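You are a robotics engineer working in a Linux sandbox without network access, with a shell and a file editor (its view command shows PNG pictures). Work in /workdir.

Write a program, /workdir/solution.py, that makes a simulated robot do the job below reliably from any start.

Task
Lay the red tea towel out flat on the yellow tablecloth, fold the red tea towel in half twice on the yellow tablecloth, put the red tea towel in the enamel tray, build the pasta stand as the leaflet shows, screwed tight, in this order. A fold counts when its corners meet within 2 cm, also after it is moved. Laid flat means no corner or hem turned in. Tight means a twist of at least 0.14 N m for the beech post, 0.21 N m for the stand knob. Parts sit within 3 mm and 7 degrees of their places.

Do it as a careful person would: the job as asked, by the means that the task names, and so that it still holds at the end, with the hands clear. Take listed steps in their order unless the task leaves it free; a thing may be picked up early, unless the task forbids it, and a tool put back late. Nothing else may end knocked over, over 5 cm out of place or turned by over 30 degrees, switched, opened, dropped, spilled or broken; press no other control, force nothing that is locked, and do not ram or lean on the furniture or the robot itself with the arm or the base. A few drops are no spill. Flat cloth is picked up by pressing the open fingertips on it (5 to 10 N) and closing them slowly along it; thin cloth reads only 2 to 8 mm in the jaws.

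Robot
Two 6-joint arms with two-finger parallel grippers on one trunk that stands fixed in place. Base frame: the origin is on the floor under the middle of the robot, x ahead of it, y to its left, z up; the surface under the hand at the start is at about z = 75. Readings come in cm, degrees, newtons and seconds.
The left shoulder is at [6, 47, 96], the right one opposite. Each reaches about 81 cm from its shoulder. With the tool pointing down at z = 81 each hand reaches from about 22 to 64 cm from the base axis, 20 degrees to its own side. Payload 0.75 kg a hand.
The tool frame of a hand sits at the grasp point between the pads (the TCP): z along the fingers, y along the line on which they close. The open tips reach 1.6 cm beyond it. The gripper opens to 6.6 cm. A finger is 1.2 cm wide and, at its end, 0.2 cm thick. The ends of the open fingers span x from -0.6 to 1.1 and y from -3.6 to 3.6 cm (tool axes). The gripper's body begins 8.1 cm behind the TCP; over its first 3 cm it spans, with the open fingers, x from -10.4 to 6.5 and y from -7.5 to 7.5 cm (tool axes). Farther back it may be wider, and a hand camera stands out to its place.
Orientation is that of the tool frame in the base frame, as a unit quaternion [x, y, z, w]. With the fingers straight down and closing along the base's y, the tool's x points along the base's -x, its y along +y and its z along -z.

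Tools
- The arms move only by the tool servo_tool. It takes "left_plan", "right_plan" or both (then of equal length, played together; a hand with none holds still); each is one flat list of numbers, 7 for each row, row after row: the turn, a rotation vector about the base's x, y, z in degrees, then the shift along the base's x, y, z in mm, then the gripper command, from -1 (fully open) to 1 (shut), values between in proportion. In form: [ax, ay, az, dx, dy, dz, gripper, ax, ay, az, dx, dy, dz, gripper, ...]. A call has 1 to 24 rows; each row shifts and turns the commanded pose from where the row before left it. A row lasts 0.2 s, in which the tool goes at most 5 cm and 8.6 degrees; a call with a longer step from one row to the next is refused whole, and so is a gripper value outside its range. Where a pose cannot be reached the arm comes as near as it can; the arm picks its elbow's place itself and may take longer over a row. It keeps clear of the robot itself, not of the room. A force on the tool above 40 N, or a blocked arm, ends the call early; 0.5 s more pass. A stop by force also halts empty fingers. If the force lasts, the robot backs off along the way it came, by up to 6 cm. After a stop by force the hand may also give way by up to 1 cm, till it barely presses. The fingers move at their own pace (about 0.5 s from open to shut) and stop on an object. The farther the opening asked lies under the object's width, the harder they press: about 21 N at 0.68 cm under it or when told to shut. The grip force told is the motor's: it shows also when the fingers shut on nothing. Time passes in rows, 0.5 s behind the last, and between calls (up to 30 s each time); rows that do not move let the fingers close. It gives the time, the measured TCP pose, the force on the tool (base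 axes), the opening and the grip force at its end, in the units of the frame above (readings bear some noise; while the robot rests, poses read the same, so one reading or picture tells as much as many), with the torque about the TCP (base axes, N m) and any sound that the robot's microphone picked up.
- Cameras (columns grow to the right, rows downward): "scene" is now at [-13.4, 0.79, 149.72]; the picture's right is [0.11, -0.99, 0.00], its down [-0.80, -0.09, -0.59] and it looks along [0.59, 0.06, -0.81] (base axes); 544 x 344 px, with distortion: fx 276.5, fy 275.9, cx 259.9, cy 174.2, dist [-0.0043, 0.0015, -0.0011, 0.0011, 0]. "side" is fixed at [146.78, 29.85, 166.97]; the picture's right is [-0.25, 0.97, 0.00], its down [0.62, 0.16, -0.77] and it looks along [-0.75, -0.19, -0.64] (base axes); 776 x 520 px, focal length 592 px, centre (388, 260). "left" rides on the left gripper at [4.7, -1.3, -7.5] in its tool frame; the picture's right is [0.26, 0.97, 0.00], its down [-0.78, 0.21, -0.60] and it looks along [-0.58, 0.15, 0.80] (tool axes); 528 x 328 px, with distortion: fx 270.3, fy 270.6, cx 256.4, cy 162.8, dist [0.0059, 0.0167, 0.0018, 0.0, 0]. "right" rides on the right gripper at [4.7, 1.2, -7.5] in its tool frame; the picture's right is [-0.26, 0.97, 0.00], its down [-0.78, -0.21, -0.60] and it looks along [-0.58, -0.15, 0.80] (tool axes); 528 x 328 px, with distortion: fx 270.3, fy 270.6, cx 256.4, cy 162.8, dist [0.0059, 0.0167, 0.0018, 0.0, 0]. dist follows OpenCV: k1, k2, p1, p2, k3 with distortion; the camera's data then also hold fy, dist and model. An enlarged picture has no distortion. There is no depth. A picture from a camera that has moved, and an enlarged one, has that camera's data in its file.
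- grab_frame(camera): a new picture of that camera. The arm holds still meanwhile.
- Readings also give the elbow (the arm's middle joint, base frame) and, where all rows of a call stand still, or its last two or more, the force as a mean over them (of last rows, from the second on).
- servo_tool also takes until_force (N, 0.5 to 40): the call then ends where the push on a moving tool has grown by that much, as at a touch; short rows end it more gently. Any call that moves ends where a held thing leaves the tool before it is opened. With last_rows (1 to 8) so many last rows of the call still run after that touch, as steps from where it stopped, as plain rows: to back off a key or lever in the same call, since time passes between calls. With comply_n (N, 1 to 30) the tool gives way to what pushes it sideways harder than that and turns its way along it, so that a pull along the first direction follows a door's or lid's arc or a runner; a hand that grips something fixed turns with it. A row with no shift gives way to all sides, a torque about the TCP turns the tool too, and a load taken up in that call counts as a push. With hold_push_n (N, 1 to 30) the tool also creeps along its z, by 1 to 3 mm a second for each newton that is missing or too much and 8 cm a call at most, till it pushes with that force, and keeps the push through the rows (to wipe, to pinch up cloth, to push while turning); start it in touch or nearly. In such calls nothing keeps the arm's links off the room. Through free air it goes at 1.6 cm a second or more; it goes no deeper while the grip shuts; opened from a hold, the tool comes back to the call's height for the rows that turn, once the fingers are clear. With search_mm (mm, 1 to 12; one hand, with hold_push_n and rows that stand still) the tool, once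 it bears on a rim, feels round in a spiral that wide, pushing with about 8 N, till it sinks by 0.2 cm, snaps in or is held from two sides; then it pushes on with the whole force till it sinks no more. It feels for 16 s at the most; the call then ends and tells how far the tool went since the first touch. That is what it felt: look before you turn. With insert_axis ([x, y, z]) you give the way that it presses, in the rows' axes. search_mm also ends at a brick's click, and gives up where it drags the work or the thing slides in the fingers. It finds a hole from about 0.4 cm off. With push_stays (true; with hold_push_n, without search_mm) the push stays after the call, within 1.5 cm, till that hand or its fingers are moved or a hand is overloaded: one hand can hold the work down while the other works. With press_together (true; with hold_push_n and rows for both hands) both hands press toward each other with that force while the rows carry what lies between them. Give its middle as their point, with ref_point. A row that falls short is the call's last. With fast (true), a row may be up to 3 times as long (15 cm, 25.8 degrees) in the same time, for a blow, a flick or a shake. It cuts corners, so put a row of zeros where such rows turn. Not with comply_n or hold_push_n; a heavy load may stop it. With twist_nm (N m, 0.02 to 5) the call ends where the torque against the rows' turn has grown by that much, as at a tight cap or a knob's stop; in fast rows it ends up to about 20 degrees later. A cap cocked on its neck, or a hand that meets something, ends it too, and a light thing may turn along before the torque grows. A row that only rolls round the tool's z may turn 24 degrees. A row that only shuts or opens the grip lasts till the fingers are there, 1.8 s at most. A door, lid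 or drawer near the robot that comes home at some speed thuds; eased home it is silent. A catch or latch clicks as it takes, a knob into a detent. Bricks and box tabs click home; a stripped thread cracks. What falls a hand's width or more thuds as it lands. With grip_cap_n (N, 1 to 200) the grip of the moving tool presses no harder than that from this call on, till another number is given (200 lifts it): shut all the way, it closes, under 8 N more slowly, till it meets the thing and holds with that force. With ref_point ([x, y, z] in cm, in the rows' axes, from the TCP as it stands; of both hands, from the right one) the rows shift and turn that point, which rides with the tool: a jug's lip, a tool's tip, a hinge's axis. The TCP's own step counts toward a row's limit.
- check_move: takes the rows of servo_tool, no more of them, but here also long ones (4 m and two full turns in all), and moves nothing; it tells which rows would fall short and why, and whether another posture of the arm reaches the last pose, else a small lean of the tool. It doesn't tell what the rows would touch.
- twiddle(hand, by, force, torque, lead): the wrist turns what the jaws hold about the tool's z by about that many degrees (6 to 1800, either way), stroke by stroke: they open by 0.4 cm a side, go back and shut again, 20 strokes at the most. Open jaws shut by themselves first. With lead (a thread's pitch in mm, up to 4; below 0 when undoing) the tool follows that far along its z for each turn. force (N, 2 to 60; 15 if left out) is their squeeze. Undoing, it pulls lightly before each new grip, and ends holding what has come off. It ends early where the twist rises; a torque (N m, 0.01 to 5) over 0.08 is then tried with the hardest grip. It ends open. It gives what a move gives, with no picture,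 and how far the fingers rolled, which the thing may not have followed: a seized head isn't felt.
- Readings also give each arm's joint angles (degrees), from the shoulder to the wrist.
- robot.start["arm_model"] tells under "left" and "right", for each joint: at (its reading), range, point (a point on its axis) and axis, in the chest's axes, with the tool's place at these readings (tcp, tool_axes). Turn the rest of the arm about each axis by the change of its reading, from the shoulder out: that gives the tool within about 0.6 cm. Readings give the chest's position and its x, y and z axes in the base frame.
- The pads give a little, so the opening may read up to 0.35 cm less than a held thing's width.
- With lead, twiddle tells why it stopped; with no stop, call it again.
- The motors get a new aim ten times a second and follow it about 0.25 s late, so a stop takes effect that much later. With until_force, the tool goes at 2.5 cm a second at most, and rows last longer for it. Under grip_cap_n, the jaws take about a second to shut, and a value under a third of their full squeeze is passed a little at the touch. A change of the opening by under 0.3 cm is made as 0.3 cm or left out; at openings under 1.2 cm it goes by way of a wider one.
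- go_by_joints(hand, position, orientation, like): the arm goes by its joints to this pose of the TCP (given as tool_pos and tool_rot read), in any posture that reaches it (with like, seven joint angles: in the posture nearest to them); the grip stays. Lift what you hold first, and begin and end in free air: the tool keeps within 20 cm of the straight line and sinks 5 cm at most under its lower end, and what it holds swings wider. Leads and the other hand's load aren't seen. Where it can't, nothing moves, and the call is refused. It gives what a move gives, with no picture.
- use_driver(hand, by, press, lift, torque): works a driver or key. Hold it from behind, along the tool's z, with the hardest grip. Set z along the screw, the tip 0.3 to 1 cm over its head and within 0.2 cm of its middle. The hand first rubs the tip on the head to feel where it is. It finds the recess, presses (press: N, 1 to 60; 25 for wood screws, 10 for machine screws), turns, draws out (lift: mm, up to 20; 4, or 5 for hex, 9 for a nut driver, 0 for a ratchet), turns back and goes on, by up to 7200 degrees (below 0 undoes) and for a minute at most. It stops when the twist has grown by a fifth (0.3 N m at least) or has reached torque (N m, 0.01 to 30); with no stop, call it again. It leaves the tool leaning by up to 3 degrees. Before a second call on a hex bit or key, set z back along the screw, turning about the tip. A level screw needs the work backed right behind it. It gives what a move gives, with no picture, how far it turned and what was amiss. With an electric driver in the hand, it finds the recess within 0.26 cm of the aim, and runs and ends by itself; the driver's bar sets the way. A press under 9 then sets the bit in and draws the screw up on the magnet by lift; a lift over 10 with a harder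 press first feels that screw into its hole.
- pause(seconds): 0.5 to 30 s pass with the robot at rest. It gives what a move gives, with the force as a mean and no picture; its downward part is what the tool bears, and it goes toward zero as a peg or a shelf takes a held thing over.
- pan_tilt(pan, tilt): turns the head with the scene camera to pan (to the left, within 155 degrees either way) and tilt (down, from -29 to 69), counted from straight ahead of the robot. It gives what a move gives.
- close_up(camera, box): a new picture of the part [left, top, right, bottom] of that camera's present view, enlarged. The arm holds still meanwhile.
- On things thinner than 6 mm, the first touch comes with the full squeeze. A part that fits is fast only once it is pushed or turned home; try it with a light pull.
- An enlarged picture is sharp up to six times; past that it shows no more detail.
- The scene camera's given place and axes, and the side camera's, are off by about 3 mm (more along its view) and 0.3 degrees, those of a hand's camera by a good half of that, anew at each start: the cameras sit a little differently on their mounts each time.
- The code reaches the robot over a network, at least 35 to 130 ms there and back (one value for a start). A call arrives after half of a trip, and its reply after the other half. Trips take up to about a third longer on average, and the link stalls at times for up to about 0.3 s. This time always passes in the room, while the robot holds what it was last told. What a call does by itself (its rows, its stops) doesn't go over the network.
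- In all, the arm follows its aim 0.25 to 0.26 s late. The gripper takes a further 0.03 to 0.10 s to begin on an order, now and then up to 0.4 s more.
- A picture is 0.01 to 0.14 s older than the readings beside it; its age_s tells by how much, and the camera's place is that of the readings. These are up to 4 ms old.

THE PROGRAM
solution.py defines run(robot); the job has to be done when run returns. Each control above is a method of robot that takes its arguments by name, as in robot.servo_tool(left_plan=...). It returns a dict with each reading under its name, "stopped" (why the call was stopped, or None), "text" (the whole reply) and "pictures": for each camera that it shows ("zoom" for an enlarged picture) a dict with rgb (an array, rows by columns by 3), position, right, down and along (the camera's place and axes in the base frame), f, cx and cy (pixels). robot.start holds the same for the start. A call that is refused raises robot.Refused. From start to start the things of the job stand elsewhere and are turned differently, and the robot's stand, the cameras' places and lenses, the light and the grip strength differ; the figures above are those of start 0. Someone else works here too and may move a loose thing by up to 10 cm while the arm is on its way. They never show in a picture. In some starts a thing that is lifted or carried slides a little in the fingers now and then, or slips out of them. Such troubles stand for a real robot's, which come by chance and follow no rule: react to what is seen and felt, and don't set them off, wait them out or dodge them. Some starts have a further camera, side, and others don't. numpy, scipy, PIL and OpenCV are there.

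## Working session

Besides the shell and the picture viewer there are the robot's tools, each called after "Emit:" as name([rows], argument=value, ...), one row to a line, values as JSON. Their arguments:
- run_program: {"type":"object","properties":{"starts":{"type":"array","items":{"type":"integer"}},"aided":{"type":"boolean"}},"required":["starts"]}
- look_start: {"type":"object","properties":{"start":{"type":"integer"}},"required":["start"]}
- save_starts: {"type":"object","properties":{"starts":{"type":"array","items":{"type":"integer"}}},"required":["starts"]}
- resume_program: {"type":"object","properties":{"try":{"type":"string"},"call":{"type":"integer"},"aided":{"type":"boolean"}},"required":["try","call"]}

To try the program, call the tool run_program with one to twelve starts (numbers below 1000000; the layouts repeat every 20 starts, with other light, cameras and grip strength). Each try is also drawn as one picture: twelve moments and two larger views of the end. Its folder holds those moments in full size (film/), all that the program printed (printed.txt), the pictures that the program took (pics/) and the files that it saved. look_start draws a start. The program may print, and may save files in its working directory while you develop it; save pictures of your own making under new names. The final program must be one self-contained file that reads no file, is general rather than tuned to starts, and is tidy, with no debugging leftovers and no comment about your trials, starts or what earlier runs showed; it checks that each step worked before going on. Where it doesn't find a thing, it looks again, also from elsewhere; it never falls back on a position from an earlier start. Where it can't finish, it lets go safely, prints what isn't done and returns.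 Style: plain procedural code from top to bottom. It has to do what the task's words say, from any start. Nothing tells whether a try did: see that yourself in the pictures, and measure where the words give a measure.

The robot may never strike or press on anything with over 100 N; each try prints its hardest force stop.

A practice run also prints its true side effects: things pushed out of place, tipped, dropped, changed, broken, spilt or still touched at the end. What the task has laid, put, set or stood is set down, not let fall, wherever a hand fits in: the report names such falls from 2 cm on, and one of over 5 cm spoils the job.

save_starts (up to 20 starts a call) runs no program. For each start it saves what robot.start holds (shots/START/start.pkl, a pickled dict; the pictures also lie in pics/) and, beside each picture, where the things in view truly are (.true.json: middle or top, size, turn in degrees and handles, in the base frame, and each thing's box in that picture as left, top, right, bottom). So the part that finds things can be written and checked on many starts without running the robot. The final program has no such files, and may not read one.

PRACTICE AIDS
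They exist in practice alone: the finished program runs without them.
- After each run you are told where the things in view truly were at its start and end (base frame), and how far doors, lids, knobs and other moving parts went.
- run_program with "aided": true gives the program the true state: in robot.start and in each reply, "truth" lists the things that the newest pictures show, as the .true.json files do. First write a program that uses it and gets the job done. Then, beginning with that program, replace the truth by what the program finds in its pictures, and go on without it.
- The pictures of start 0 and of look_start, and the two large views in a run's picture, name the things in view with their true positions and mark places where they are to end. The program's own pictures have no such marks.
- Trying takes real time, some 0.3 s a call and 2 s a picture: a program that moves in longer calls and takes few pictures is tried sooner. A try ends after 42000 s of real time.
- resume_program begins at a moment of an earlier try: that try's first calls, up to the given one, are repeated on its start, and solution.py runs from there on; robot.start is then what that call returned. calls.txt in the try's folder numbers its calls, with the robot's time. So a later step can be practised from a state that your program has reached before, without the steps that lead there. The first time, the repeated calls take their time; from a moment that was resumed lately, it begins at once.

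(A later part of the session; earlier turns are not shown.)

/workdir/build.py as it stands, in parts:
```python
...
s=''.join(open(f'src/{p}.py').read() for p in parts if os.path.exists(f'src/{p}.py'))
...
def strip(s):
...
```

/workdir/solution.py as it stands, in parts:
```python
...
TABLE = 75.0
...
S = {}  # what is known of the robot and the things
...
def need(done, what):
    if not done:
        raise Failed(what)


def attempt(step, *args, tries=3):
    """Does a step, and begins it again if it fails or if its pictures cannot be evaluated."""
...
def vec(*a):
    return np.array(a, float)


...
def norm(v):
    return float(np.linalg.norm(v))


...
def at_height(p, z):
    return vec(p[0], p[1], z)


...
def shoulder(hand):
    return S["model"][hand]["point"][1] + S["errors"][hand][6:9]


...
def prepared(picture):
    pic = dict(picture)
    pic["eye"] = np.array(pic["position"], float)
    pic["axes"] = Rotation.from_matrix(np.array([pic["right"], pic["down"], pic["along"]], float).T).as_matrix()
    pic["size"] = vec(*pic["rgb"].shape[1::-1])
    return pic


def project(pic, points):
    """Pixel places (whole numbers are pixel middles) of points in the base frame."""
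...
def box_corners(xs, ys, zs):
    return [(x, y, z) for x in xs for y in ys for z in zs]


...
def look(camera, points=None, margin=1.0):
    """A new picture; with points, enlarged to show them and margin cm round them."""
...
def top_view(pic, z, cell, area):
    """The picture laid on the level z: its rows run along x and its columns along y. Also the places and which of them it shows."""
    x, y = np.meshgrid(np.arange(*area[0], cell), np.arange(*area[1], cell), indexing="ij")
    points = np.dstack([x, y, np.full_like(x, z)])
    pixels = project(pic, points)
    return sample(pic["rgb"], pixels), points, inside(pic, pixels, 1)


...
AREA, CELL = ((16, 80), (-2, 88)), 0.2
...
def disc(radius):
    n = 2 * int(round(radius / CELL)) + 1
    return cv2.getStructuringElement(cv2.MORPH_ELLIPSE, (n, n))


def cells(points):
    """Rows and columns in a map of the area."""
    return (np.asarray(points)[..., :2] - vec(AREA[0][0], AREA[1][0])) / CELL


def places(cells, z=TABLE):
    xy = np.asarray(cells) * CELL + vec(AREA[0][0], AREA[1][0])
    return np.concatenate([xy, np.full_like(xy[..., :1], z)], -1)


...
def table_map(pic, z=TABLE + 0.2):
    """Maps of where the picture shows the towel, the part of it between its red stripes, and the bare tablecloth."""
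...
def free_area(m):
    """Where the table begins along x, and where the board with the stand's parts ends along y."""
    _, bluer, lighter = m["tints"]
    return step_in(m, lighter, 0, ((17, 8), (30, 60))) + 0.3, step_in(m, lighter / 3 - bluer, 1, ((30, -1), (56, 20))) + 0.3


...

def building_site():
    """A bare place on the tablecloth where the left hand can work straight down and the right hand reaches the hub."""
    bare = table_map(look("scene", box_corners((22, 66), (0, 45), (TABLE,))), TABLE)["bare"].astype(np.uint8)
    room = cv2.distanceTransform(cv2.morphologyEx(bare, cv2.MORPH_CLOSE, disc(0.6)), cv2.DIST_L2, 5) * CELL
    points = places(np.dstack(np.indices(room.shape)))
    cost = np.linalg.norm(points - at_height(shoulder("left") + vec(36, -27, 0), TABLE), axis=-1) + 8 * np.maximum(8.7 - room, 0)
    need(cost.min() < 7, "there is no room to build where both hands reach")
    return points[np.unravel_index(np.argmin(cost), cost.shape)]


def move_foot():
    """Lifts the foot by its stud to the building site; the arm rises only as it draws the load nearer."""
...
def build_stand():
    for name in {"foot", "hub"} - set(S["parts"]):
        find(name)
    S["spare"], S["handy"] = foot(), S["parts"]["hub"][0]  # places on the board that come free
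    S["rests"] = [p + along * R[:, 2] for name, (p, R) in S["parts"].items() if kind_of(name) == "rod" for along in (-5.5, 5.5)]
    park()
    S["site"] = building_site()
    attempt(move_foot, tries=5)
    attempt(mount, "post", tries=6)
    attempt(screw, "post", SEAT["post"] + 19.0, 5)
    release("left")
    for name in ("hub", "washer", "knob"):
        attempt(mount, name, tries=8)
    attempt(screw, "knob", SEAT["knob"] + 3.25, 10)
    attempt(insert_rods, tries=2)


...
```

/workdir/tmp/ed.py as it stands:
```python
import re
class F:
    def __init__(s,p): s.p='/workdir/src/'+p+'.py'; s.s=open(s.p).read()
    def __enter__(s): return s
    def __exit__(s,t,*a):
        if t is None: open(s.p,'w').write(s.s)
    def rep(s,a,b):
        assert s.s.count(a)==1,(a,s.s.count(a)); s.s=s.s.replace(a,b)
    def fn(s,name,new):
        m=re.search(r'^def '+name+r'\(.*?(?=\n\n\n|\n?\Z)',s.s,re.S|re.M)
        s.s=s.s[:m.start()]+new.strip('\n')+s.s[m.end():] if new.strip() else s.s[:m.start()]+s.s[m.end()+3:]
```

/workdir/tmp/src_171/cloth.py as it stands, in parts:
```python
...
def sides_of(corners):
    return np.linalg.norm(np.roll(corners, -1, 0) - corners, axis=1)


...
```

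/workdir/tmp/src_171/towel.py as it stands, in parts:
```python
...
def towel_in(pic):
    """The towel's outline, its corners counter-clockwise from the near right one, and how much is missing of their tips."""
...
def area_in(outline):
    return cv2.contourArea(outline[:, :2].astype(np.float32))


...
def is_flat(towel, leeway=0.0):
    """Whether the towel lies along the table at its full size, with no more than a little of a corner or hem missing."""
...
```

View /workdir/runs/172_start451/film.png

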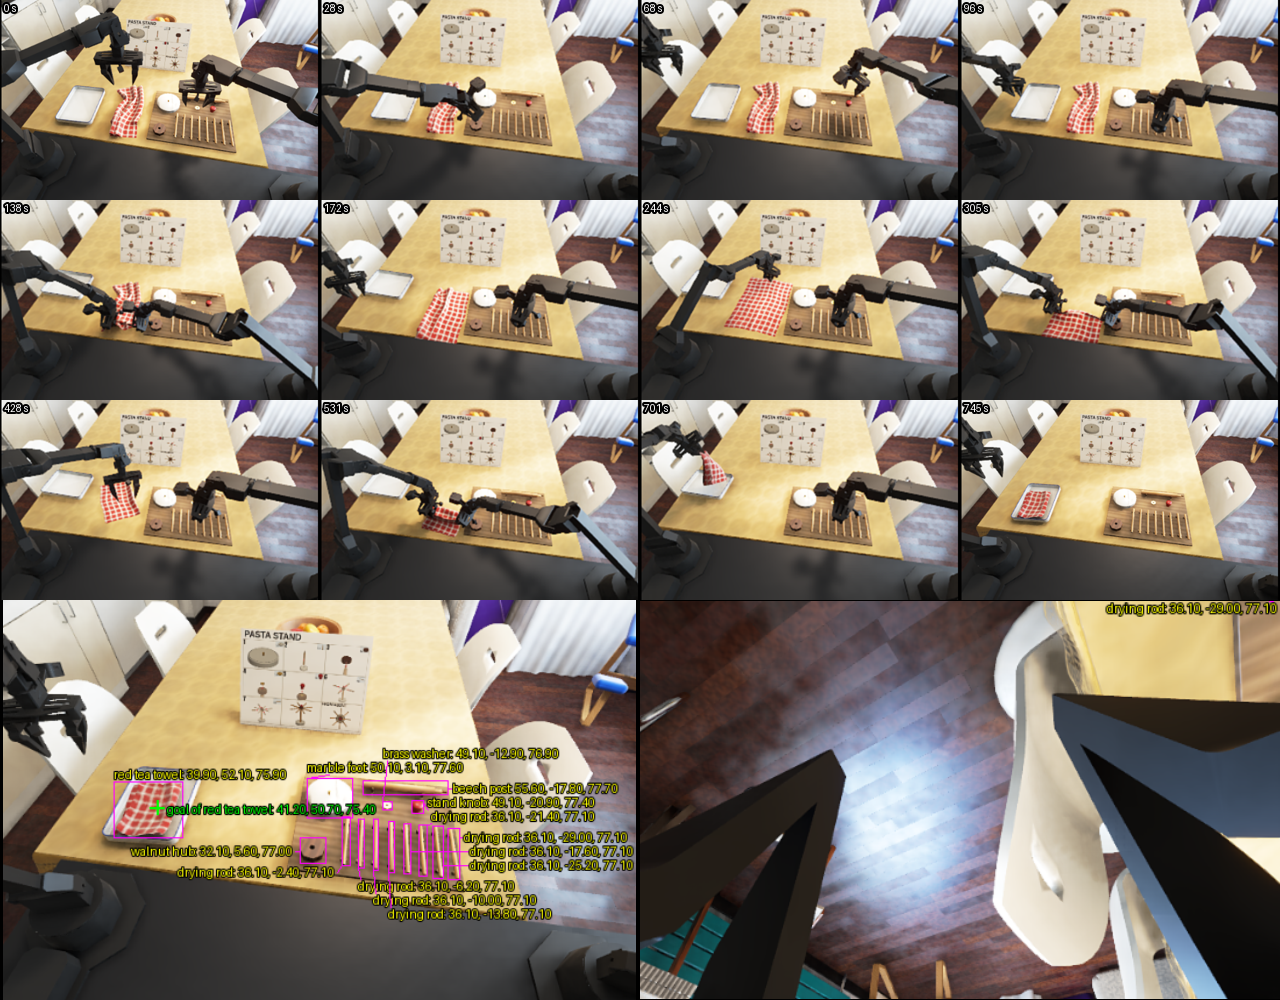

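View /workdir/runs/172_start450/film.png

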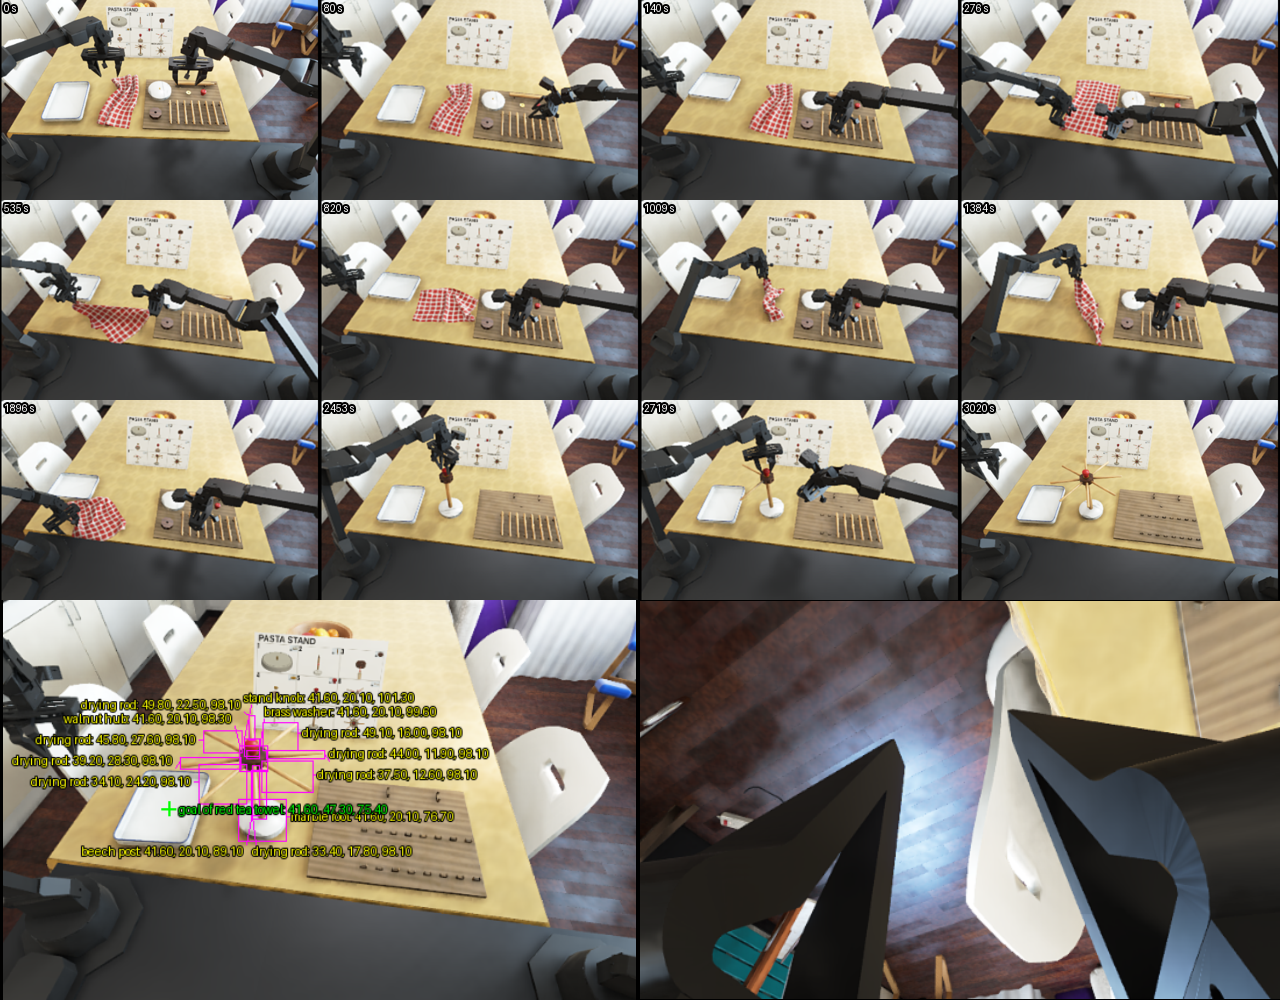

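```bash
cd /workdir && for k in 443 444 445 446 447 448 449 450 451 452 453 454; do echo $k $(stat -c %y runs/172_start$k/film.png | cut -c12-19) $(ls -tr runs/172_start$k/pics | tail -1) $(stat -c %y runs/172_start$k/pics/$(ls -tr runs/172_start$k/pics | head -1) | cut -c12-19); done; sed -n 1,133p src/cloth.py; ls runs/172_start451/pics | tail -6; tail -5 runs/172_start451/calls.txt | cut -c1-200; cat tmp/pv.py
```

```text
443 00:00:00 000_left.json 00:00:00
444 00:00:00 000_left.json 00:00:00
445 00:00:00 000_left.json 00:00:00
446 00:00:00 000_left.json 00:00:00
447 00:00:00 000_left.json 00:00:00
448 00:00:00 000_left.json 00:00:00
449 00:00:00 000_left.json 00:00:00
450 00:00:00 000_left.json 00:00:00
451 00:00:00 000_left.json 00:00:00
452 00:00:00 000_left.json 00:00:00
453 00:00:00 000_left.json 00:00:00
454 00:00:00 000_left.json 00:00:00


# ---------------------------------------------------------------- seeing the towel

AREA, CELL = ((16, 80), (-2, 88)), 0.2
TOWEL, STRIPE = (38.0, 28.0), 3.0
TRAY, RIM = (24.6, 19.1), 2.9


def disc(radius):
    n = 2 * int(round(radius / CELL)) + 1
    return cv2.getStructuringElement(cv2.MORPH_ELLIPSE, (n, n))


def cells(points):
    """Rows and columns in a map of the area."""
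    return (np.asarray(points)[..., :2] - vec(AREA[0][0], AREA[1][0])) / CELL


def places(cells, z=TABLE):
    xy = np.asarray(cells) * CELL + vec(AREA[0][0], AREA[1][0])
    return np.concatenate([xy, np.full_like(xy[..., :1], z)], -1)


def largest(mask):
    """The outline of the largest patch of a map, as rows and columns."""
    outlines = cv2.findContours(mask.astype(np.uint8), cv2.RETR_EXTERNAL, cv2.CHAIN_APPROX_NONE)[0]
    return max(outlines, key=cv2.contourArea)[:, 0, ::-1] if outlines else np.zeros((0, 2), int)


def filled(outline, like):
    return cv2.fillPoly(np.zeros(like.shape[:2], np.uint8), [np.round(outline[:, ::-1]).astype(np.int32)], 1) > 0


def tints(rgb, shown):
    """How much redder, bluer and lighter than the tablecloth each place is."""
    r, g, b = np.log(cv2.GaussianBlur(rgb.astype(np.float32) + 6, (0, 0), 0.7)).transpose(2, 0, 1)
    yellow = shown & (r - g < 0.35) & (g - b > 0.2) & (r > 4.7)
    return [c - np.median(c[yellow if yellow.any() else shown]) for c in (r - g, b - g, r)]


def table_map(pic, z=TABLE + 0.2):
    """Maps of where the picture shows the towel, the part of it between its red stripes, and the bare tablecloth."""
    rgb, _, shown = top_view(pic, z, CELL, AREA)
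    redder, bluer, lighter = tints(rgb, shown)
    red = shown & (redder > 0.3) & (bluer > 0.12) & (lighter > -1.1)
    checks = largest(cv2.morphologyEx(red.astype(np.uint8), cv2.MORPH_CLOSE, disc(1.3)))
    towel = core = np.zeros_like(red)
    if len(checks) > 40:
        core = filled(checks, red)
        near = cv2.dilate(core.astype(np.uint8), disc(1.8)) > 0
        usual = np.median(bluer[core])
        glare = np.interp(rgb[..., 1], (222, 245), (0, 0.1))
        pale = (bluer > 0.55 * usual + glare) & (bluer < usual + 0.09) & (lighter > -0.33)
        towel = filled(largest(cv2.morphologyEx((core | near & pale).astype(np.uint8), cv2.MORPH_OPEN, disc(0.2))), red)
    bare = shown & (abs(redder) < 0.2) & (bluer < 0.13 + 0.25 * np.minimum(lighter, 0))
    return dict(towel=towel, checks=core, bare=bare, shown=shown, tints=(redder, bluer, lighter))


def four_corners(outline):
    """The four points of an outline that span the most of it, counter-clockwise from above."""
    hull = outline[ConvexHull(outline).vertices].astype(float)
    gap = hull[None] - hull[:, None]
    side = gap[:, :, None, 0] * gap[:, None, :, 1] - gap[:, :, None, 1] * gap[:, None, :, 0]
    a, c = np.unravel_index(np.argmax(side.max(2) - side.min(2)), side.shape[:2])
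    return hull[[a, side[a, c].argmin(), c, side[a, c].argmax()]]


def open_corner(m, where):
    """Where the four corners of the twice folded towel are, judged by its creases, and the bearing of its stripes; where is the map of it."""
    points, red = places(np.argwhere(where)), m["tints"][0][where]
    yaw = max(range(25, 115), key=lambda yaw: abs((red - red.mean()) @ np.exp(2j * np.pi / STRIPE * points @ rot(yaw * UP))).sum())
    creases = np.percentile(points @ rot(yaw * UP), 4, axis=0)
    return rot(yaw * UP) @ (creases + vec(TOWEL[0] / 2 - 1.2, TOWEL[1] / 2 - 1.2, 0)), yaw


def corner_at(outline, guess, a, b):
    """The corner near guess whose edges leave it along a and b, and how much of its tip is missing; or None."""
    near = outline[np.linalg.norm(outline - guess, axis=1) < 10]
    if len(near) < 30:
        return None
    tip, sides = near[np.argmin(near @ (a + b))], []
    for along, inward in ((a, b), (b, a)):
        far, off = (outline - tip) @ along, (outline - tip) @ inward
        on = (far > 3) & (far < 8) & (abs(off) < 3)
        if on.sum() < 12:
            return None
        slope, first = np.polyfit(far[on], off[on], 1)
        sides.append((tip + first * inward, along + slope * inward))
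    (p, u), (q, v) = sides
    corner = p + u * np.linalg.lstsq(np.c_[u, -v], q - p, rcond=None)[0][0]
    return corner, np.linalg.norm(near - corner, axis=1).min()


def sharp_corners(outline, corners):
    """The corners of a four-sided outline more exactly, and how much is missing of their tips."""
    found = [corner_at(outline, corners[k], unit(corners[k - 1] - corners[k]), unit(corners[k - 3] - corners[k])) or (corners[k], 9.0) for k in range(4)]
    return np.array([p if cut < 2 else corner for (p, cut), corner in zip(found, corners)]), vec(*(cut for _, cut in found))


def sides_of(corners):
    return np.linalg.norm(np.roll(corners, -1, 0) - corners, axis=1)


def edge_at(outline, point, inward):
    """Where the line through point along inward enters the outline."""
    along = ((outline - point) @ inward)[abs((outline - point) @ np.cross(UP, inward)) < 0.8]
    need(len(along), "the towel's edge is not to be seen")
    return point + along.min() * inward


def stripes_at(m, edge, inward, deep):
    """How the towel's stripes lie that deep inside a point of its edge: a complex number that turns once as they shift inward by one."""
    off, red = places(np.argwhere(m["towel"]), edge[2]) - edge, m["tints"][0][m["towel"]]
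    weights = np.exp(-np.sum((off - deep * inward) ** 2, 1) / 2.9)
    return np.average((red - np.average(red, weights=weights)) * np.exp(2j * np.pi * (off @ inward) / STRIPE), weights=weights)


def stripes_along(towel, k):
    """The same for the whole edge of the flat towel that begins at its corner k."""
    a, b = towel["corners"][k:k + 2]
    inward = np.cross(UP, unit(b - a))
    return np.mean([stripes_at(towel["map"], edge_at(towel["outline"], point, inward), inward, 2) for point in np.linspace(a, b, 10)[1:-1]])


def step_in(m, tint, axis, box):
    """Where along that axis within the box a tint rises the most."""
    seen = cv2.erode((m["shown"] & ~m["towel"]).astype(np.uint8), disc(1.0)) > 0
    (top, left), (bottom, right) = cells(box).astype(int)
    steps = (cv2.Sobel(cv2.GaussianBlur(tint, (0, 0), 1.5), -1, axis, 1 - axis) * seen)[top:bottom, left:right]
    return box[0][axis] + CELL * np.argmax(steps.mean(1 - axis))


449_zoom.json
449_zoom.png
450_zoom.json
450_zoom.png
453_zoom.json
453_zoom.png
404 738.9 s close_up
405 739.9 s servo_tool
406 742.0 s servo_tool
407 743.1 s servo_tool
408 745.2 s servo_tool
# pv.py COLS W RUN_startK n1 n2 ... : pictures of a final-build run; env C="l,t,r,b" crop in fractions
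import sys,cv2,numpy as np,glob,os
cols,W=int(sys.argv[1]),int(sys.argv[2]);ims=[];run=None
C=[float(x) for x in os.environ.get('C','0,0,1,1').split(',')]
for a in sys.argv[3:]:
    if '_start' in a: run=a;continue
    f=glob.glob(f'/workdir/runs/{run}/pics/{int(a):03d}_*.png')[0]
    im=cv2.imread(f);h,w=im.shape[:2];im=im[int(C[1]*h):int(C[3]*h),int(C[0]*w):int(C[2]*w)]
    im=cv2.resize(im,(W,int(W*.66*(C[3]-C[1])/(C[2]-C[0]))),interpolation=cv2.INTER_AREA);cv2.putText(im,run[-3:]+' '+a,(4,14),0,.5,(255,0,0));ims.append(im)
while len(ims)%cols: ims.append(ims[0]*0)
cv2.imwrite('/workdir/tmp/m.png',np.vstack([np.hstack(ims[i:i+cols]) for i in range(0,len(ims),cols)]))
```

```bash
cd /workdir && cat > tmp/bs.py <<'E'
import sys,json,glob,cv2,numpy as np
sys.path.insert(0,'/workdir')
import solution as s
def load(run,n):
    f=glob.glob(f'/workdir/runs/{run}/pics/{n:03d}_*.png')[0]
    d=json.load(open(f[:-4]+'.json')); d=d.get('camera',d) if isinstance(d.get('camera'),dict) else d
    d['rgb']=cv2.imread(f)[...,::-1].copy()
    return s.prepared(d)
if __name__=='__main__':
    print(open('runs/172_start451/pics/453_zoom.json').read()[:600])
    pic=load('172_start451',453)
    m=s.table_map(pic,s.TABLE); rgb=s.top_view(pic,s.TABLE,s.CELL,s.AREA)[0]
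    r,b,l=m['tints']
    g=lambda a:cv2.cvtColor(np.uint8(np.clip(128+a*400,0,255)),cv2.COLOR_GRAY2BGR)
    cv2.imwrite('tmp/m.png',np.vstack([np.hstack([rgb[...,::-1].astype(np.uint8),g(m['bare']-.5)]),np.hstack([g(b),g(l)])]))
    for p in ((42,20),(42,25),(42,14),(42,5),(42,38),(55,20),(30,20)):
        c=tuple(s.cells(p).astype(int)); print(p,rgb[c],r[c].round(2),b[c].round(2),l[c].round(2))
E
python3 tmp/bs.py; grep -n '"bare"' solution.py | cut -c1-190
```

```text
{"position": [-13.08, 1.08, 150.2], "right": [0.1409, -0.99, 0.0], "down": [-0.7589, -0.108, -0.6422], "along": [0.6358, 0.0904, -0.7666], "f": 781.0, "cx": 409.3, "cy": 125.3, "age_s": 0.032}
(42, 20) [238 223 169] -0.05 0.11 0.08
(42, 25) [238 221 165] -0.04 0.09 0.08
(42, 14) [229 207 137] -0.01 -0.02 0.04
(42, 5) [195 156 111] 0.1 0.05 -0.12
(42, 38) [228 207 142] -0.02 0.01 0.04
(55, 20) [240 228 188] -0.07 0.19 0.08
(30, 20) [225 200 129] 0.0 -0.04 0.02
1379:    bare = table_map(see_table(), outline[0, 2])["bare"]
1705:    for ahead, beyond in ((np.arange(4, -7, -0.1), ~m["towel"]), (np.arange(8, 25, 0.1), m["bare"])):
1880:    return step_in(m, np.float32(~m["bare"]), 1, ((S["edge"] + 3, low), (S["edge"] + 18, min(high, AREA[1][1] - 1)))) + 0.1
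2318:    bare = table_map(look("scene", box_corners((22, 66), (0, 45), (TABLE,))), TABLE)["bare"].astype(np.uint8)
```

View /workdir/tmp/m.png

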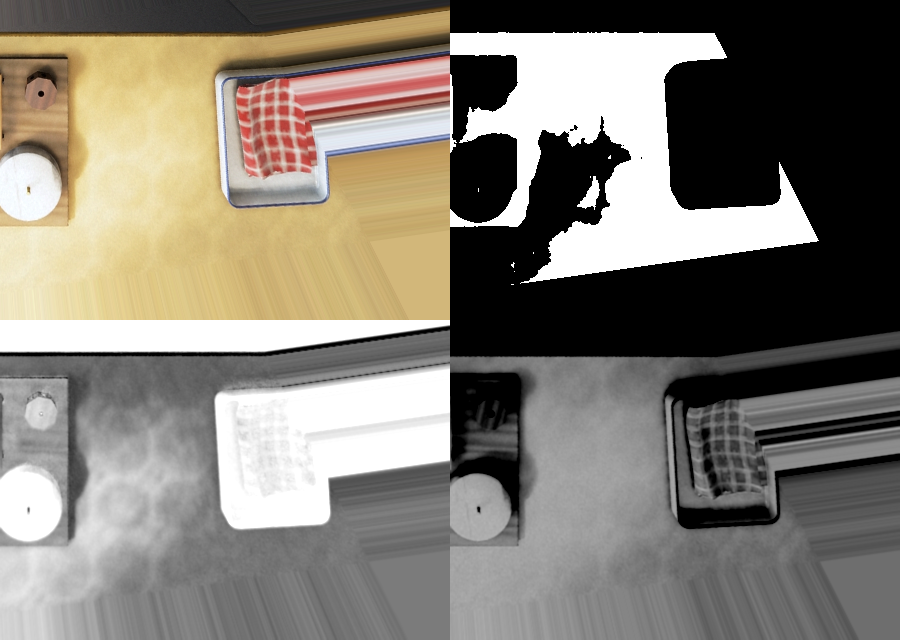

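```bash
cd /workdir && python3 - <<'E'
import sys
sys.path.append('tmp')
from ed import F
with F('stand') as f:
    f.fn('building_site','''def building_site():
    """A bare place on the tablecloth where the left hand can work straight down and the right hand reaches the hub."""
    m = table_map(look("scene", box_corners((22, 66), (0, 45), (TABLE,))), TABLE)
    points, (_, bluer, lighter) = places(np.dstack(np.indices(m["bare"].shape))), m["tints"]
    glare = m["shown"] & ~m["towel"] & (lighter > -0.1 * S["failures"]) & (bluer < 0.28 + 0.1 * S["failures"])
    bare = np.uint8((m["bare"] | glare) & (points[..., 1] > free_area(m)[1]))
    room = cv2.distanceTransform(cv2.morphologyEx(bare, cv2.MORPH_CLOSE, disc(0.6)), cv2.DIST_L2, 5) * CELL
    cost = np.linalg.norm(points - at_height(shoulder("left") + vec(36, -27, 0), TABLE), axis=-1) + 8 * np.maximum(8.7 - room, 0)
    need(cost.min() < 7, "there is no room to build where both hands reach")
    return points[np.unravel_index(np.argmin(cost), cost.shape)]
''')
    f.rep('S["site"] = building_site()','S["site"] = attempt(building_site)')
E
python3 build.py; cat > tmp/bs2.py <<'E'
import sys,glob,json,numpy as np
sys.path.insert(0,'/workdir/tmp')
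from bs import *
import solution_172 as o
for run in sorted(glob.glob('runs/172_start*')+glob.glob('runs/166_start*')):
    run=run[5:]
    c=[]
    for f in glob.glob(f'runs/{run}/pics/*_zoom.json'):
        n=int(f.split('/')[-1].split('_')[0])
        if n<250: continue
        d=json.load(open(f))
        if d['position'][0]>0: continue
        p=dict(d,eye=np.array(d['position']),axes=np.array([d['right'],d['down'],d['along']]).T)
        px=s.project(p,s.box_corners((22,66),(0,45),(75,)))
        if 600<d['f']<1000 and px.min()>-5: c.append((n,px.min(0).round(),px.max(0).round()))
    for n,a,b in sorted(c,key=lambda t:t[0]):
        pic=load(run,n)
        if abs(a+b-pic['size']).max()>14: continue
        out=[]
        for mod in (o,s):
            mod.look=lambda *a:pic; mod.shoulder=lambda h:np.array([6,47,96.]); mod.S['failures']=0
            try: out.append(mod.building_site()[:2])
            except mod.Failed as e: out.append('fail')
        print(run,n,out,round(s.free_area(s.table_map(pic,75))[1],1)); break
E
python3 tmp/bs2.py; grep -n "def see_table" -A16 solution.py;  grep -n "def towel_in" -A42 solution.py
```

```text
2713 lines
166_start360 1697 ['fail', 'fail'] 11.7
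166_start361 394 [array([42., 20.]), array([42. , 20.4])] 11.7
166_start363 434 [array([42., 20.]), array([42., 20.])] 11.3
166_start365 419 [array([42., 20.]), array([42., 20.])] 11.3
166_start367 400 [array([42., 20.]), array([42. , 20.2])] 11.5
166_start368 380 [array([42., 20.]), array([42. , 20.4])] 11.7
166_start369 426 [array([42., 20.]), array([42., 20.])] 11.1
166_start370 368 [array([42., 20.]), array([42., 20.])] 6.1
166_start371 525 [array([42., 20.]), array([42., 20.])] 11.1
166_start375 464 [array([42., 20.]), array([42., 20.])] 11.3
166_start376 369 [array([42., 20.]), array([42., 20.])] 11.3
166_start378 1715 [array([42. , 20.6]), array([42., 21.])] 12.3
172_start443 408 [array([42., 20.]), array([42., 20.])] 11.3
172_start444 401 [array([42., 20.]), array([42., 20.])] 11.3
172_start445 425 [array([42., 20.]), array([42. , 20.2])] 11.5
172_start446 439 [array([42., 20.]), array([42., 20.])] 6.3
172_start447 401 [array([42., 20.]), array([42. , 20.2])] 11.5
172_start448 413 [array([42., 20.]), array([42., 20.])] 11.1
172_start449 394 [array([42., 20.]), array([42. , 20.2])] 11.5
172_start450 1130 [array([42., 20.]), array([42., 20.])] 6.9
172_start451 453 ['fail', array([42. , 20.6])] 11.9
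172_start452 491 [array([42., 20.]), array([42. , 20.4])] 11.7
172_start453 376 [array([42., 20.]), array([42., 20.])] 11.1
172_start454 729 [array([42., 20.]), array([42. , 20.4])] 11.7
1373:def see_table():
1374-    return look("scene", box_corners((20, 68), (4, 62), (TABLE,)))
1375-
1376-
1377-def vacated(outline):
1378-    """Whether bare tablecloth now shows within the outline of a thing."""
1379-    bare = table_map(see_table(), outline[0, 2])["bare"]
1380-    within = cv2.erode(filled(cells(outline), bare).astype(np.uint8), disc(0.6))
1381-    return within[bare].sum() * CELL ** 2 > 12
1382-
1383-
1384-def towel_in(pic):
1385-    """The towel's outline, its corners counter-clockwise from the near right one, and how much is missing of their tips."""
1386-    m = table_map(pic)
1387-    outline = S["towel"] = places(largest(m["towel"]))
1388-    need(len(outline) > 100, "the towel is not to be seen")
1389-    corners = places(four_corners(cells(outline)))
1384:def towel_in(pic):
1385-    """The towel's outline, its corners counter-clockwise from the near right one, and how much is missing of their tips."""
1386-    m = table_map(pic)
1387-    outline = S["towel"] = places(largest(m["towel"]))
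1388-    need(len(outline) > 100, "the towel is not to be seen")
1389-    corners = places(four_corners(cells(outline)))
1390-    corners, cut = sharp_corners(outline, np.roll(corners, -np.argmin(corners[:, 0] + corners[:, 1]), 0))
1391-    return dict(map=m, outline=outline, corners=corners, cut=cut)
1392-
1393-
1394-def see_towel():
1395-    let_down()
1396-    return towel_in(see_table())
1397-
1398-
1399-def see_tray():
1400-    let_down()
1401-    tray = tray_in(see_table())
1402-    if not tray:
1403-        park()
1404-        tray = tray_in(look("scene", box_corners((20, 75), (25, 76), (TABLE,))))
1405-    need(tray, "the tray is not to be seen")
1406-    return tray
1407-
1408-
1409-def area_in(outline):
1410-    return cv2.contourArea(outline[:, :2].astype(np.float32))
1411-
1412-
1413-def same_place(tray, other, within):
1414-    return apart(tray[0], other[0]) < within and abs(wrap(tray[1] - other[1], 180)) < 5 * within
1415-
1416-
1417-def move_tray(goal):
1418-    """Slides the tray by its wall to the goal, turning it where it is farthest from the board, and notes where it first stood."""
1419-    tray = see_tray()
1420-    if not same_place(tray, goal, 2):
1421-        middle, yaw = min(tray, goal, key=lambda at: at[0][1])
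1422-        clear = vec(middle[0], 0.3 * middle[1] + 0.7 * max(tray[0][1], goal[0][1]), TABLE), yaw
1423-        steps = zip(*([*np.linspace(a, b, 5), *np.linspace(b, c, 5)[1:]] for a, b, c in zip(tray, clear, goal)))
1424-        (p, R), *path = [(at_height(middle + heading(yaw + 90) * TRAY[1] / 2, TABLE + RIM + 0.3), tool(yaw)) for middle, yaw in steps]
1425-        travel({"left": (p + 4 * UP, R)}, TABLE + 10, opening=3.4)
1426-        need(not vacated(rectangle(tray[0] + RIM * UP, tray[1], TRAY)), "the tray has been moved")
```

```bash
cd /workdir && cat > tmp/fl.py <<'E'
import sys,glob,json,numpy as np
sys.path.insert(0,'/workdir/tmp')
from bs import *
run,lo,hi=sys.argv[1],int(sys.argv[2]),int(sys.argv[3])
L=[l.split() for l in open(f'runs/{run}/calls.txt')]
ns=sorted(int(f.split('/')[-1].split('_')[0]) for f in glob.glob(f'runs/{run}/pics/*_zoom.json') if json.load(open(f))['position'][0]<0)
print([n for n in ns if lo<=n<=hi])
print([(l[0],l[1]) for l in L if len(l)>3 and l[3]=='pause'][:20])
E
python3 tmp/fl.py 172_start450 60 420
```

```text
[62, 63, 64, 67, 76, 77, 79, 87, 88, 89, 91, 98, 101, 127, 130, 137, 138, 140, 148, 150, 158, 159, 161, 168, 170, 177, 178, 179, 182, 188, 191, 213, 215, 222, 231, 232, 233, 235, 258, 260, 267, 268, 269, 271, 288, 290, 298, 299, 301, 313, 319, 321, 337, 339, 356, 358, 369, 374, 376, 390, 392, 408, 410, 420]
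[('100', '172.7'), ('176', '304.2'), ('217', '382.5'), ('245', '434.9'), ('403', '760.2'), ('658', '1270.7'), ('808', '1581.2'), ('884', '1720.2')]
```

```bash
cd /workdir && cat > tmp/fl2.py <<'E'
import sys,glob,json,numpy as np
sys.path.insert(0,'/workdir/tmp')
from bs import *
run=sys.argv[1]; ims=[]
for n in map(int,sys.argv[2:]):
    pic=load(run,n)
    try:
        t=s.towel_in(pic)
        print(n,(np.tile(s.TOWEL,2)-s.sides_of(t['corners'])).round(1),t['cut'].round(1),round(s.area_in(t['outline'])/38/28,2),s.is_flat(t))
    except Exception as e: print(n,e)
    im=s.top_view(pic,75.2,0.17,((20,72),(0,46)))[0][::-1,::-1,::-1].astype(np.uint8).copy()
    cv2.putText(im,str(n),(4,14),0,.5,(255,0,0)); ims.append(im)
while len(ims)%5: ims.append(ims[0]*0)
cv2.imwrite('tmp/m.png',np.vstack([np.hstack(ims[i:i+5]) for i in range(0,len(ims),5)]))
E
python3 tmp/fl2.py 172_start450 137 177 178 231 232 267 268 298 299 313; python3 tmp/pv.py 1 500 166_start360 1697 >/dev/null; cp tmp/m.png tmp/m2.png; python3 tmp/fl2.py 172_start450 137 177 178 231 232 267 268 298 299 313 >/dev/null
```

```text
137 [ 0.4 -0.   3.2  4.7] [0.5 0.2 0.5 0.2] 0.85 False
177 [ 0.5 -0.3  3.1  4.6] [0.5 0.3 0.5 0.1] 0.85 False
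178 [ 0.5 -0.1  3.1  4.7] [0.4 0.2 0.4 0.1] 0.85 False
231 [ 1.   4.9 -0.5  4.6] [0.3 0.1 0.1 0.1] 0.81 False
232 [ 1.   4.9 -0.5  4.7] [0.3 0.1 0.1 0.1] 0.81 False
267 [0.6 5.6 0.3 3.7] [0.3 0.2 0.3 0.3] 0.89 False
268 [0.5 5.7 0.2 3.7] [0.3 0.2 0.3 0.3] 0.89 False
298 [0.6 5.4 3.8 3.9] [0.2 0.2 9.  0.1] 0.84 False
299 [0.6 5.4 3.8 4. ] [0.2 0.2 9.  0.1] 0.84 False
313 [ 1.7 11.4 12.7 19. ] [0.5 9.  0.7 0.7] 0.33 False
```

View /workdir/tmp/m.png

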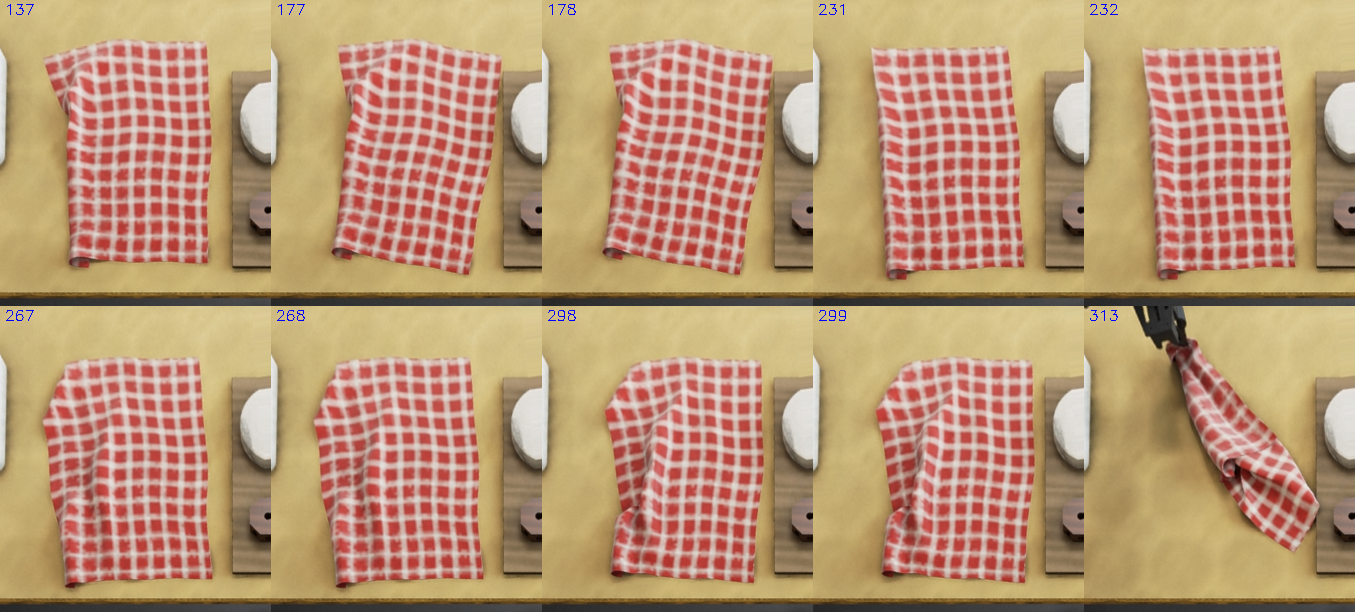

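```bash
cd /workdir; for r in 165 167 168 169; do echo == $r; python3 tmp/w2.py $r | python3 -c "
import sys,re
t=sys.stdin.read()
for b in re.split(r'\n(?=\d)',t):
    if 'END' not in b: continue
    L=b.split('\n')
    sw=L[0].split('F1')[1].split()
    f1=L[1].split(':')[1].split('F2')
    print(L[0][:3],len(sw),sw[-1],'|',f1[0].strip(),'|',f1[1].split()[-1],'|',b.split('END')[1].strip())
"; done
```

```text
== 165
340 4 12.7/15.5>0.2/-0.4 | 0.2/-0.5 0.6/0.1 | 0.1/-0.3 0.7/0.1 | 8.2/9.7>0.4/0.4 | W2.2 (-0.1 0.6 0.2) (-1.5 1.5 0.4) (-0.1 0.0 0.9)
341 4 12.7/15.8>0.4/-0.7 | -0.1/-0.1 0.2/-0.7 | 0.1/0.1 0.0/0.7 | 10.2/8.6>0.4/0.2 | W1.8 (0.4 0.2 0.1) (-0.5 0.7 0.2) (0.7 -0.1 1.2)
343 4 12.7/15.4>0.1/0.1 | 0.1/-0.5 0.6/0.0 | 0.2/-0.2 1.1/0.5 | 8.9/9.1>0.1/0.5 | W1.8 (0.0 0.7 0.3) (-0.0 1.2 1.3) (0.6 -0.3 0.5)
344 4 12.7/15.7>-0.2/-0.0 | -0.0/-0.5 0.2/0.0 | 0.3/-0.1 0.9/0.2 | 8.1/8.3>0.5/0.3 | W1.6 (0.0 0.3 0.5) (-0.1 1.0 1.2) (0.4 -0.3 0.6)
345 6 13.5/16.0>-0.4/-0.5 | -0.1/-0.0 -0.8/-0.4 | 0.0/-0.3 -0.5/-0.1 | 8.9/9.3>0.2/0.4 | W1.2 (0.2 0.2 0.2) (-0.2 0.5 0.3) (0.9 0.2 0.5)
346 5 14.2/16.3>-0.1/0.1 | -0.2/-0.3 -0.1/-0.3 | 0.0/-0.0 0.4/0.0 | 9.1/9.4>0.6/0.1 | W1.4 (0.5 0.3 0.2) (-0.4 0.7 0.8) (0.6 -0.2 1.3)
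352 5 12.7/16.0>-0.6/0.1 | -0.1/-0.1 -0.5/-0.1 | 0.0/-0.3 0.4/-0.1 | 8.1/9.2>0.5/0.5 | W2.6 (0.2 0.4 0.2) (-0.6 2.0 0.3) (1.1 1.2 2.0)
353 5 12.7/15.3>-0.2/0.2 | 0.2/-0.4 -0.2/-1.1 | 0.1/-0.5 0.4/0.4 | 8.4/8.4>0.5/0.0 | W2.2 (0.0 0.5 0.0) (-0.4 2.0 0.7) (0.8 0.7 0.3)
354 3 12.7/14.9>0.0/0.1 | 0.0/-0.2 -0.1/-0.1 | 0.1/-0.1 0.3/0.2 | 8.8/9.2>0.3/0.2 | W1.5 (0.2 0.3 0.1) (0.1 1.3 0.7) (0.8 0.4 0.1)
357 4 12.7/15.3>-0.3/-0.1 | 0.0/-0.1 0.0/-0.2 | 0.1/-0.6 0.5/0.3 | 8.7/8.9>0.4/0.2 | W1.6 (0.4 -0.0 0.5) (0.2 0.6 0.8) (1.1 -0.3 1.1)
358 3 12.7/14.8>0.1/0.1 | -0.1/0.0 0.0/-0.4 | -0.0/-0.2 0.3/0.6 | 8.9/8.9>0.2/0.5 | W2.0 (0.2 0.6 0.4) (0.3 1.6 0.5) (1.5 0.2 -0.3)
== 167
380 6 12.7/16.7>0.0/0.0 | -0.1/-0.6 0.5/-0.3 | -0.1/-0.5 0.3/0.2 | 8.5/7.9>0.5/0.0 | W2.4 (-0.1 0.7 0.1) (0.7 -0.5 0.2) (1.2 -1.2 0.8)
382 4 13.1/15.0>-0.3/0.2 | 0.2/0.2 -0.6/-0.2 | 0.0/-0.8 0.4/-0.3 | 9.2/8.7>0.4/0.2 | W1.6 (-0.1 0.5 0.0) (-0.3 0.5 0.2) (0.7 -0.7 0.0)
384 4 12.7/15.4>-0.0/0.3 | 0.1/-0.4 0.1/0.1 | 0.5/0.0 1.3/-0.1 | 8.2/8.4>0.3/0.3 | W1.2 (0.1 0.6 0.0) (0.5 1.0 -0.1) (1.0 0.3 -0.5)
385 4 12.7/15.0>-0.1/0.3 | -0.1/-0.3 -0.1/-0.1 | 0.1/-0.1 0.2/0.2 | 8.8/8.8>0.2/0.4 | W1.3 (0.2 0.3 0.1) (-0.1 0.7 0.6) (1.0 -0.0 0.3)
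387 4 12.7/15.5>0.1/-0.4 | -0.0/-0.1 0.0/-0.1 | 0.1/-0.2 0.6/0.3 | 8.6/9.0>0.4/0.4 | None
393 4 12.7/15.4>-0.4/-0.1 | -0.1/-0.1 -0.7/0.4 | -0.0/-0.2 0.3/0.0 | 9.0/9.0>0.2/0.3 | None
395 4 12.7/15.2>-0.2/-0.0 | -0.1/-0.1 0.2/-0.6 | 0.1/0.0 0.3/0.5 | 8.2/9.5>0.3/0.3 | None
396 4 12.7/15.4>-0.1/0.0 | -0.2/-0.2 -0.1/-0.8 | 0.2/-0.3 -0.6/0.6 | 9.4/8.2>0.5/0.2 | None
397 3 12.7/14.8>0.0/0.1 | 0.2/-0.7 0.6/-0.7 | 0.1/-0.6 0.8/1.1 | 8.7/8.3>0.2/0.4 | W1.4 (0.2 0.8 0.2) (0.0 1.0 0.3) (0.9 -0.0 0.6)
398 4 12.7/15.5>-0.1/0.2 | -0.1/-0.2 -0.1/-0.6 | 0.1/-0.1 0.3/0.5 | 8.3/8.3>0.3/0.4 | W1.9 (0.2 0.5 0.1) (0.7 0.7 -0.1) (1.9 -0.2 0.1)
399 4 12.7/15.5>-0.2/-0.1 | -0.0/0.1 -0.3/-0.4 | 0.1/-0.0 -0.5/0.5 | 7.9/10.4>-0.0/0.2 | W2.3 (0.4 -0.2 0.2) (-1.5 0.6 1.2) (-0.3 0.1 1.1)
== 168
400 3 13.6/15.2>0.1/-0.1 | 0.0/-0.2 0.4/-0.7 | 0.1/-0.0 0.5/0.6 | 10.1/8.7>0.4/0.4 | W1.6 (0.1 0.7 0.2) (-0.4 1.3 0.3) (0.4 -0.1 0.7)
401 4 13.2/16.0>-0.3/0.1 | 0.1/0.3 -0.9/0.1 | 0.1/-0.0 0.6/-0.1 | 8.7/9.1>0.1/0.6 | W1.7 (0.1 0.5 0.2) (-0.3 1.2 0.6) (0.8 0.2 1.5)
402 4 12.7/15.4>-0.1/-0.1 | -0.2/-0.1 0.1/-0.4 | 0.0/0.2 0.4/0.3 | 8.2/8.0>0.5/0.4 | W1.7 (0.0 0.3 0.2) (-0.8 0.5 0.3) (0.2 -0.7 0.9)
403 4 12.7/15.6>-0.1/-0.3 | -0.2/-0.0 -0.3/-0.2 | -0.1/-0.4 0.1/0.4 | 8.8/8.9>0.5/0.4 | W1.4 (0.2 0.5 0.2) (0.0 0.4 0.7) (1.0 -0.7 0.5)
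404 4 13.2/15.1>-0.0/-0.2 | 0.5/-0.5 -0.5/0.9 | 0.2/-0.3 0.8/0.8 | 8.3/8.7>0.3/0.4 | W1.7 (0.0 0.7 0.0) (-0.2 0.9 0.0) (0.8 -0.5 0.2)
405 4 13.3/15.4>-0.1/0.3 | 0.1/-0.7 0.5/-0.7 | 0.2/-0.4 0.7/0.2 | 9.2/9.0>0.5/0.3 | W1.2 (0.0 0.5 0.2) (-0.2 0.7 0.5) (0.7 -0.0 0.7)
406 5 12.1/16.1>-0.6/0.2 | -0.2/0.0 -1.2/0.4 | 0.2/-0.5 1.6/-0.1 | 6.7/9.2>-0.5/0.9 | W15.3 (1.4 -0.4 0.6) (-0.3 2.3 1.4) (14.6 4.3 0.1)
407 3 12.7/15.0>0.1/0.1 | 0.0/-0.3 0.0/-0.3 | 0.0/-0.4 0.3/0.3 | 7.7/8.6>0.1/0.4 | W1.9 (0.2 1.0 -0.1) (0.3 0.6 0.1) (1.3 -0.5 -0.5)
411 8 11.9/14.7>-0.1/0.5 | 0.1/-0.3 0.4/-0.1 | 0.1/-0.1 0.3/0.2 | 8.8/9.2>0.3/0.3 | W1.4 (0.3 0.8 0.2) (-0.0 1.0 0.7) (1.0 0.0 0.8)
412 3 13.4/15.0>-0.3/-0.1 | -0.0/0.2 0.3/-0.2 | 0.2/0.1 0.7/0.4 | 9.9/8.9>0.4/0.3 | W2.2 (0.2 0.3 0.2) (-0.0 -0.0 0.3) (1.4 -1.1 1.2)
== 169
413 3 12.7/15.1>0.0/0.2 | -0.1/-0.1 0.1/0.0 | -0.1/-0.2 0.8/0.1 | 8.5/9.0>-0.0/0.2 | W1.4 (0.2 0.8 0.0) (0.0 0.6 0.3) (0.9 -0.4 -0.1)
414 4 13.1/15.6>0.2/0.4 | -0.1/-0.3 0.1/0.1 | 0.0/-0.2 0.4/0.0 | 9.1/9.2>0.1/0.5 | W2.1 (0.3 0.5 0.2) (0.6 -0.5 0.6) (1.4 -1.2 0.7)
417 4 12.7/15.5>-0.1/0.0 | -0.0/-0.7 0.3/-0.7 | 0.2/-0.5 0.8/0.8 | 8.3/9.2>0.4/0.6 | W25.9 (0.2 0.3 0.2) (-0.2 2.8 2.6) (23.9 10.0 -0.4)
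419 5 13.1/15.6>-0.1/0.4 | -0.0/-0.0 0.1/-0.3 | 0.0/-0.1 0.4/0.3 | 8.9/8.9>0.5/0.3 | W1.6 (-0.1 0.7 0.2) (-0.2 1.0 1.2) (0.8 -0.0 1.1)
420 4 14.0/15.6>-0.2/0.3 | 0.1/0.1 -0.3/0.2 | 0.1/-0.1 0.7/0.0 | 9.2/8.7>0.4/0.4 | W1.7 (-0.1 0.7 0.2) (-0.2 0.8 0.7) (1.2 -0.1 1.0)
425 4 12.7/15.4>-0.2/-0.0 | -0.1/-0.0 -0.4/-0.3 | 0.2/0.2 0.4/0.1 | 8.2/9.0>0.1/0.4 | W1.6 (0.2 -0.1 -0.2) (0.2 -0.6 0.2) (0.4 -1.5 -0.4)
426 4 12.7/15.6>-0.0/0.3 | -0.1/-0.1 0.1/-0.4 | 0.1/-0.1 0.2/0.6 | 9.4/8.8>0.1/0.4 | W2.3 (-0.3 -0.3 1.3) (-0.3 -1.0 1.6) (0.3 -1.8 1.4)
428 3 12.7/14.6>0.1/0.3 | 0.1/-0.3 -0.1/-0.2 | 0.4/-0.2 1.1/0.1 | 8.1/9.1>0.1/0.1 | W1.3 (-0.1 0.5 -0.1) (-0.1 0.3 0.1) (0.7 -0.4 0.5)
429 4 12.7/15.6>0.1/-0.4 | -0.1/0.1 0.1/-1.1 | 0.0/-0.1 -0.8/0.8 | 8.2/9.2>-0.3/0.8 | W8.9 (-8.6 1.4 1.6) (-8.6 -0.6 1.5) (-7.5 0.4 1.0)
```

```bash
cd /workdir && python3 - <<'E'
import sys,glob,json,numpy as np
sys.path.insert(0,'/workdir/tmp')
from bs import *
run='172_start450'
ns=sorted(int(f.split('/')[-1].split('_')[0]) for f in glob.glob(f'runs/{run}/pics/*_zoom.json'))
ns=[n for n in ns if 1020<=n<=1120]
sel=[]
for n in ns:
    pic=load(run,n)
    if pic['eye'][0]>0: continue
    sel.append(n)
    try:
        t=s.towel_in(pic); o=t['outline']; print(n,round(s.area_in(o)),o.min(0)[:2].round(),o.max(0)[:2].round())
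    except Exception as e: print(n,e)
import subprocess
subprocess.run(['python3','tmp/pv.py','5','280',run]+[str(n) for n in sel[:30:2]])
E
```

```text
1029 652 [21. 21.] [49. 58.]
1031 582 [21. 21.] [49. 58.]
1043 652 [21. 21.] [49. 58.]
1045 586 [21. 21.] [49. 58.]
1058 652 [21. 21.] [49. 58.]
1060 582 [21. 21.] [49. 58.]
1072 652 [21. 21.] [49. 58.]
1074 579 [21. 21.] [49. 58.]
1086 652 [21. 21.] [49. 58.]
1089 577 [21. 21.] [49. 58.]
1101 652 [21. 21.] [49. 58.]
1103 581 [21. 21.] [49. 58.]
1115 652 [21. 21.] [49. 58.]
1117 652 [21. 21.] [49. 58.]
```

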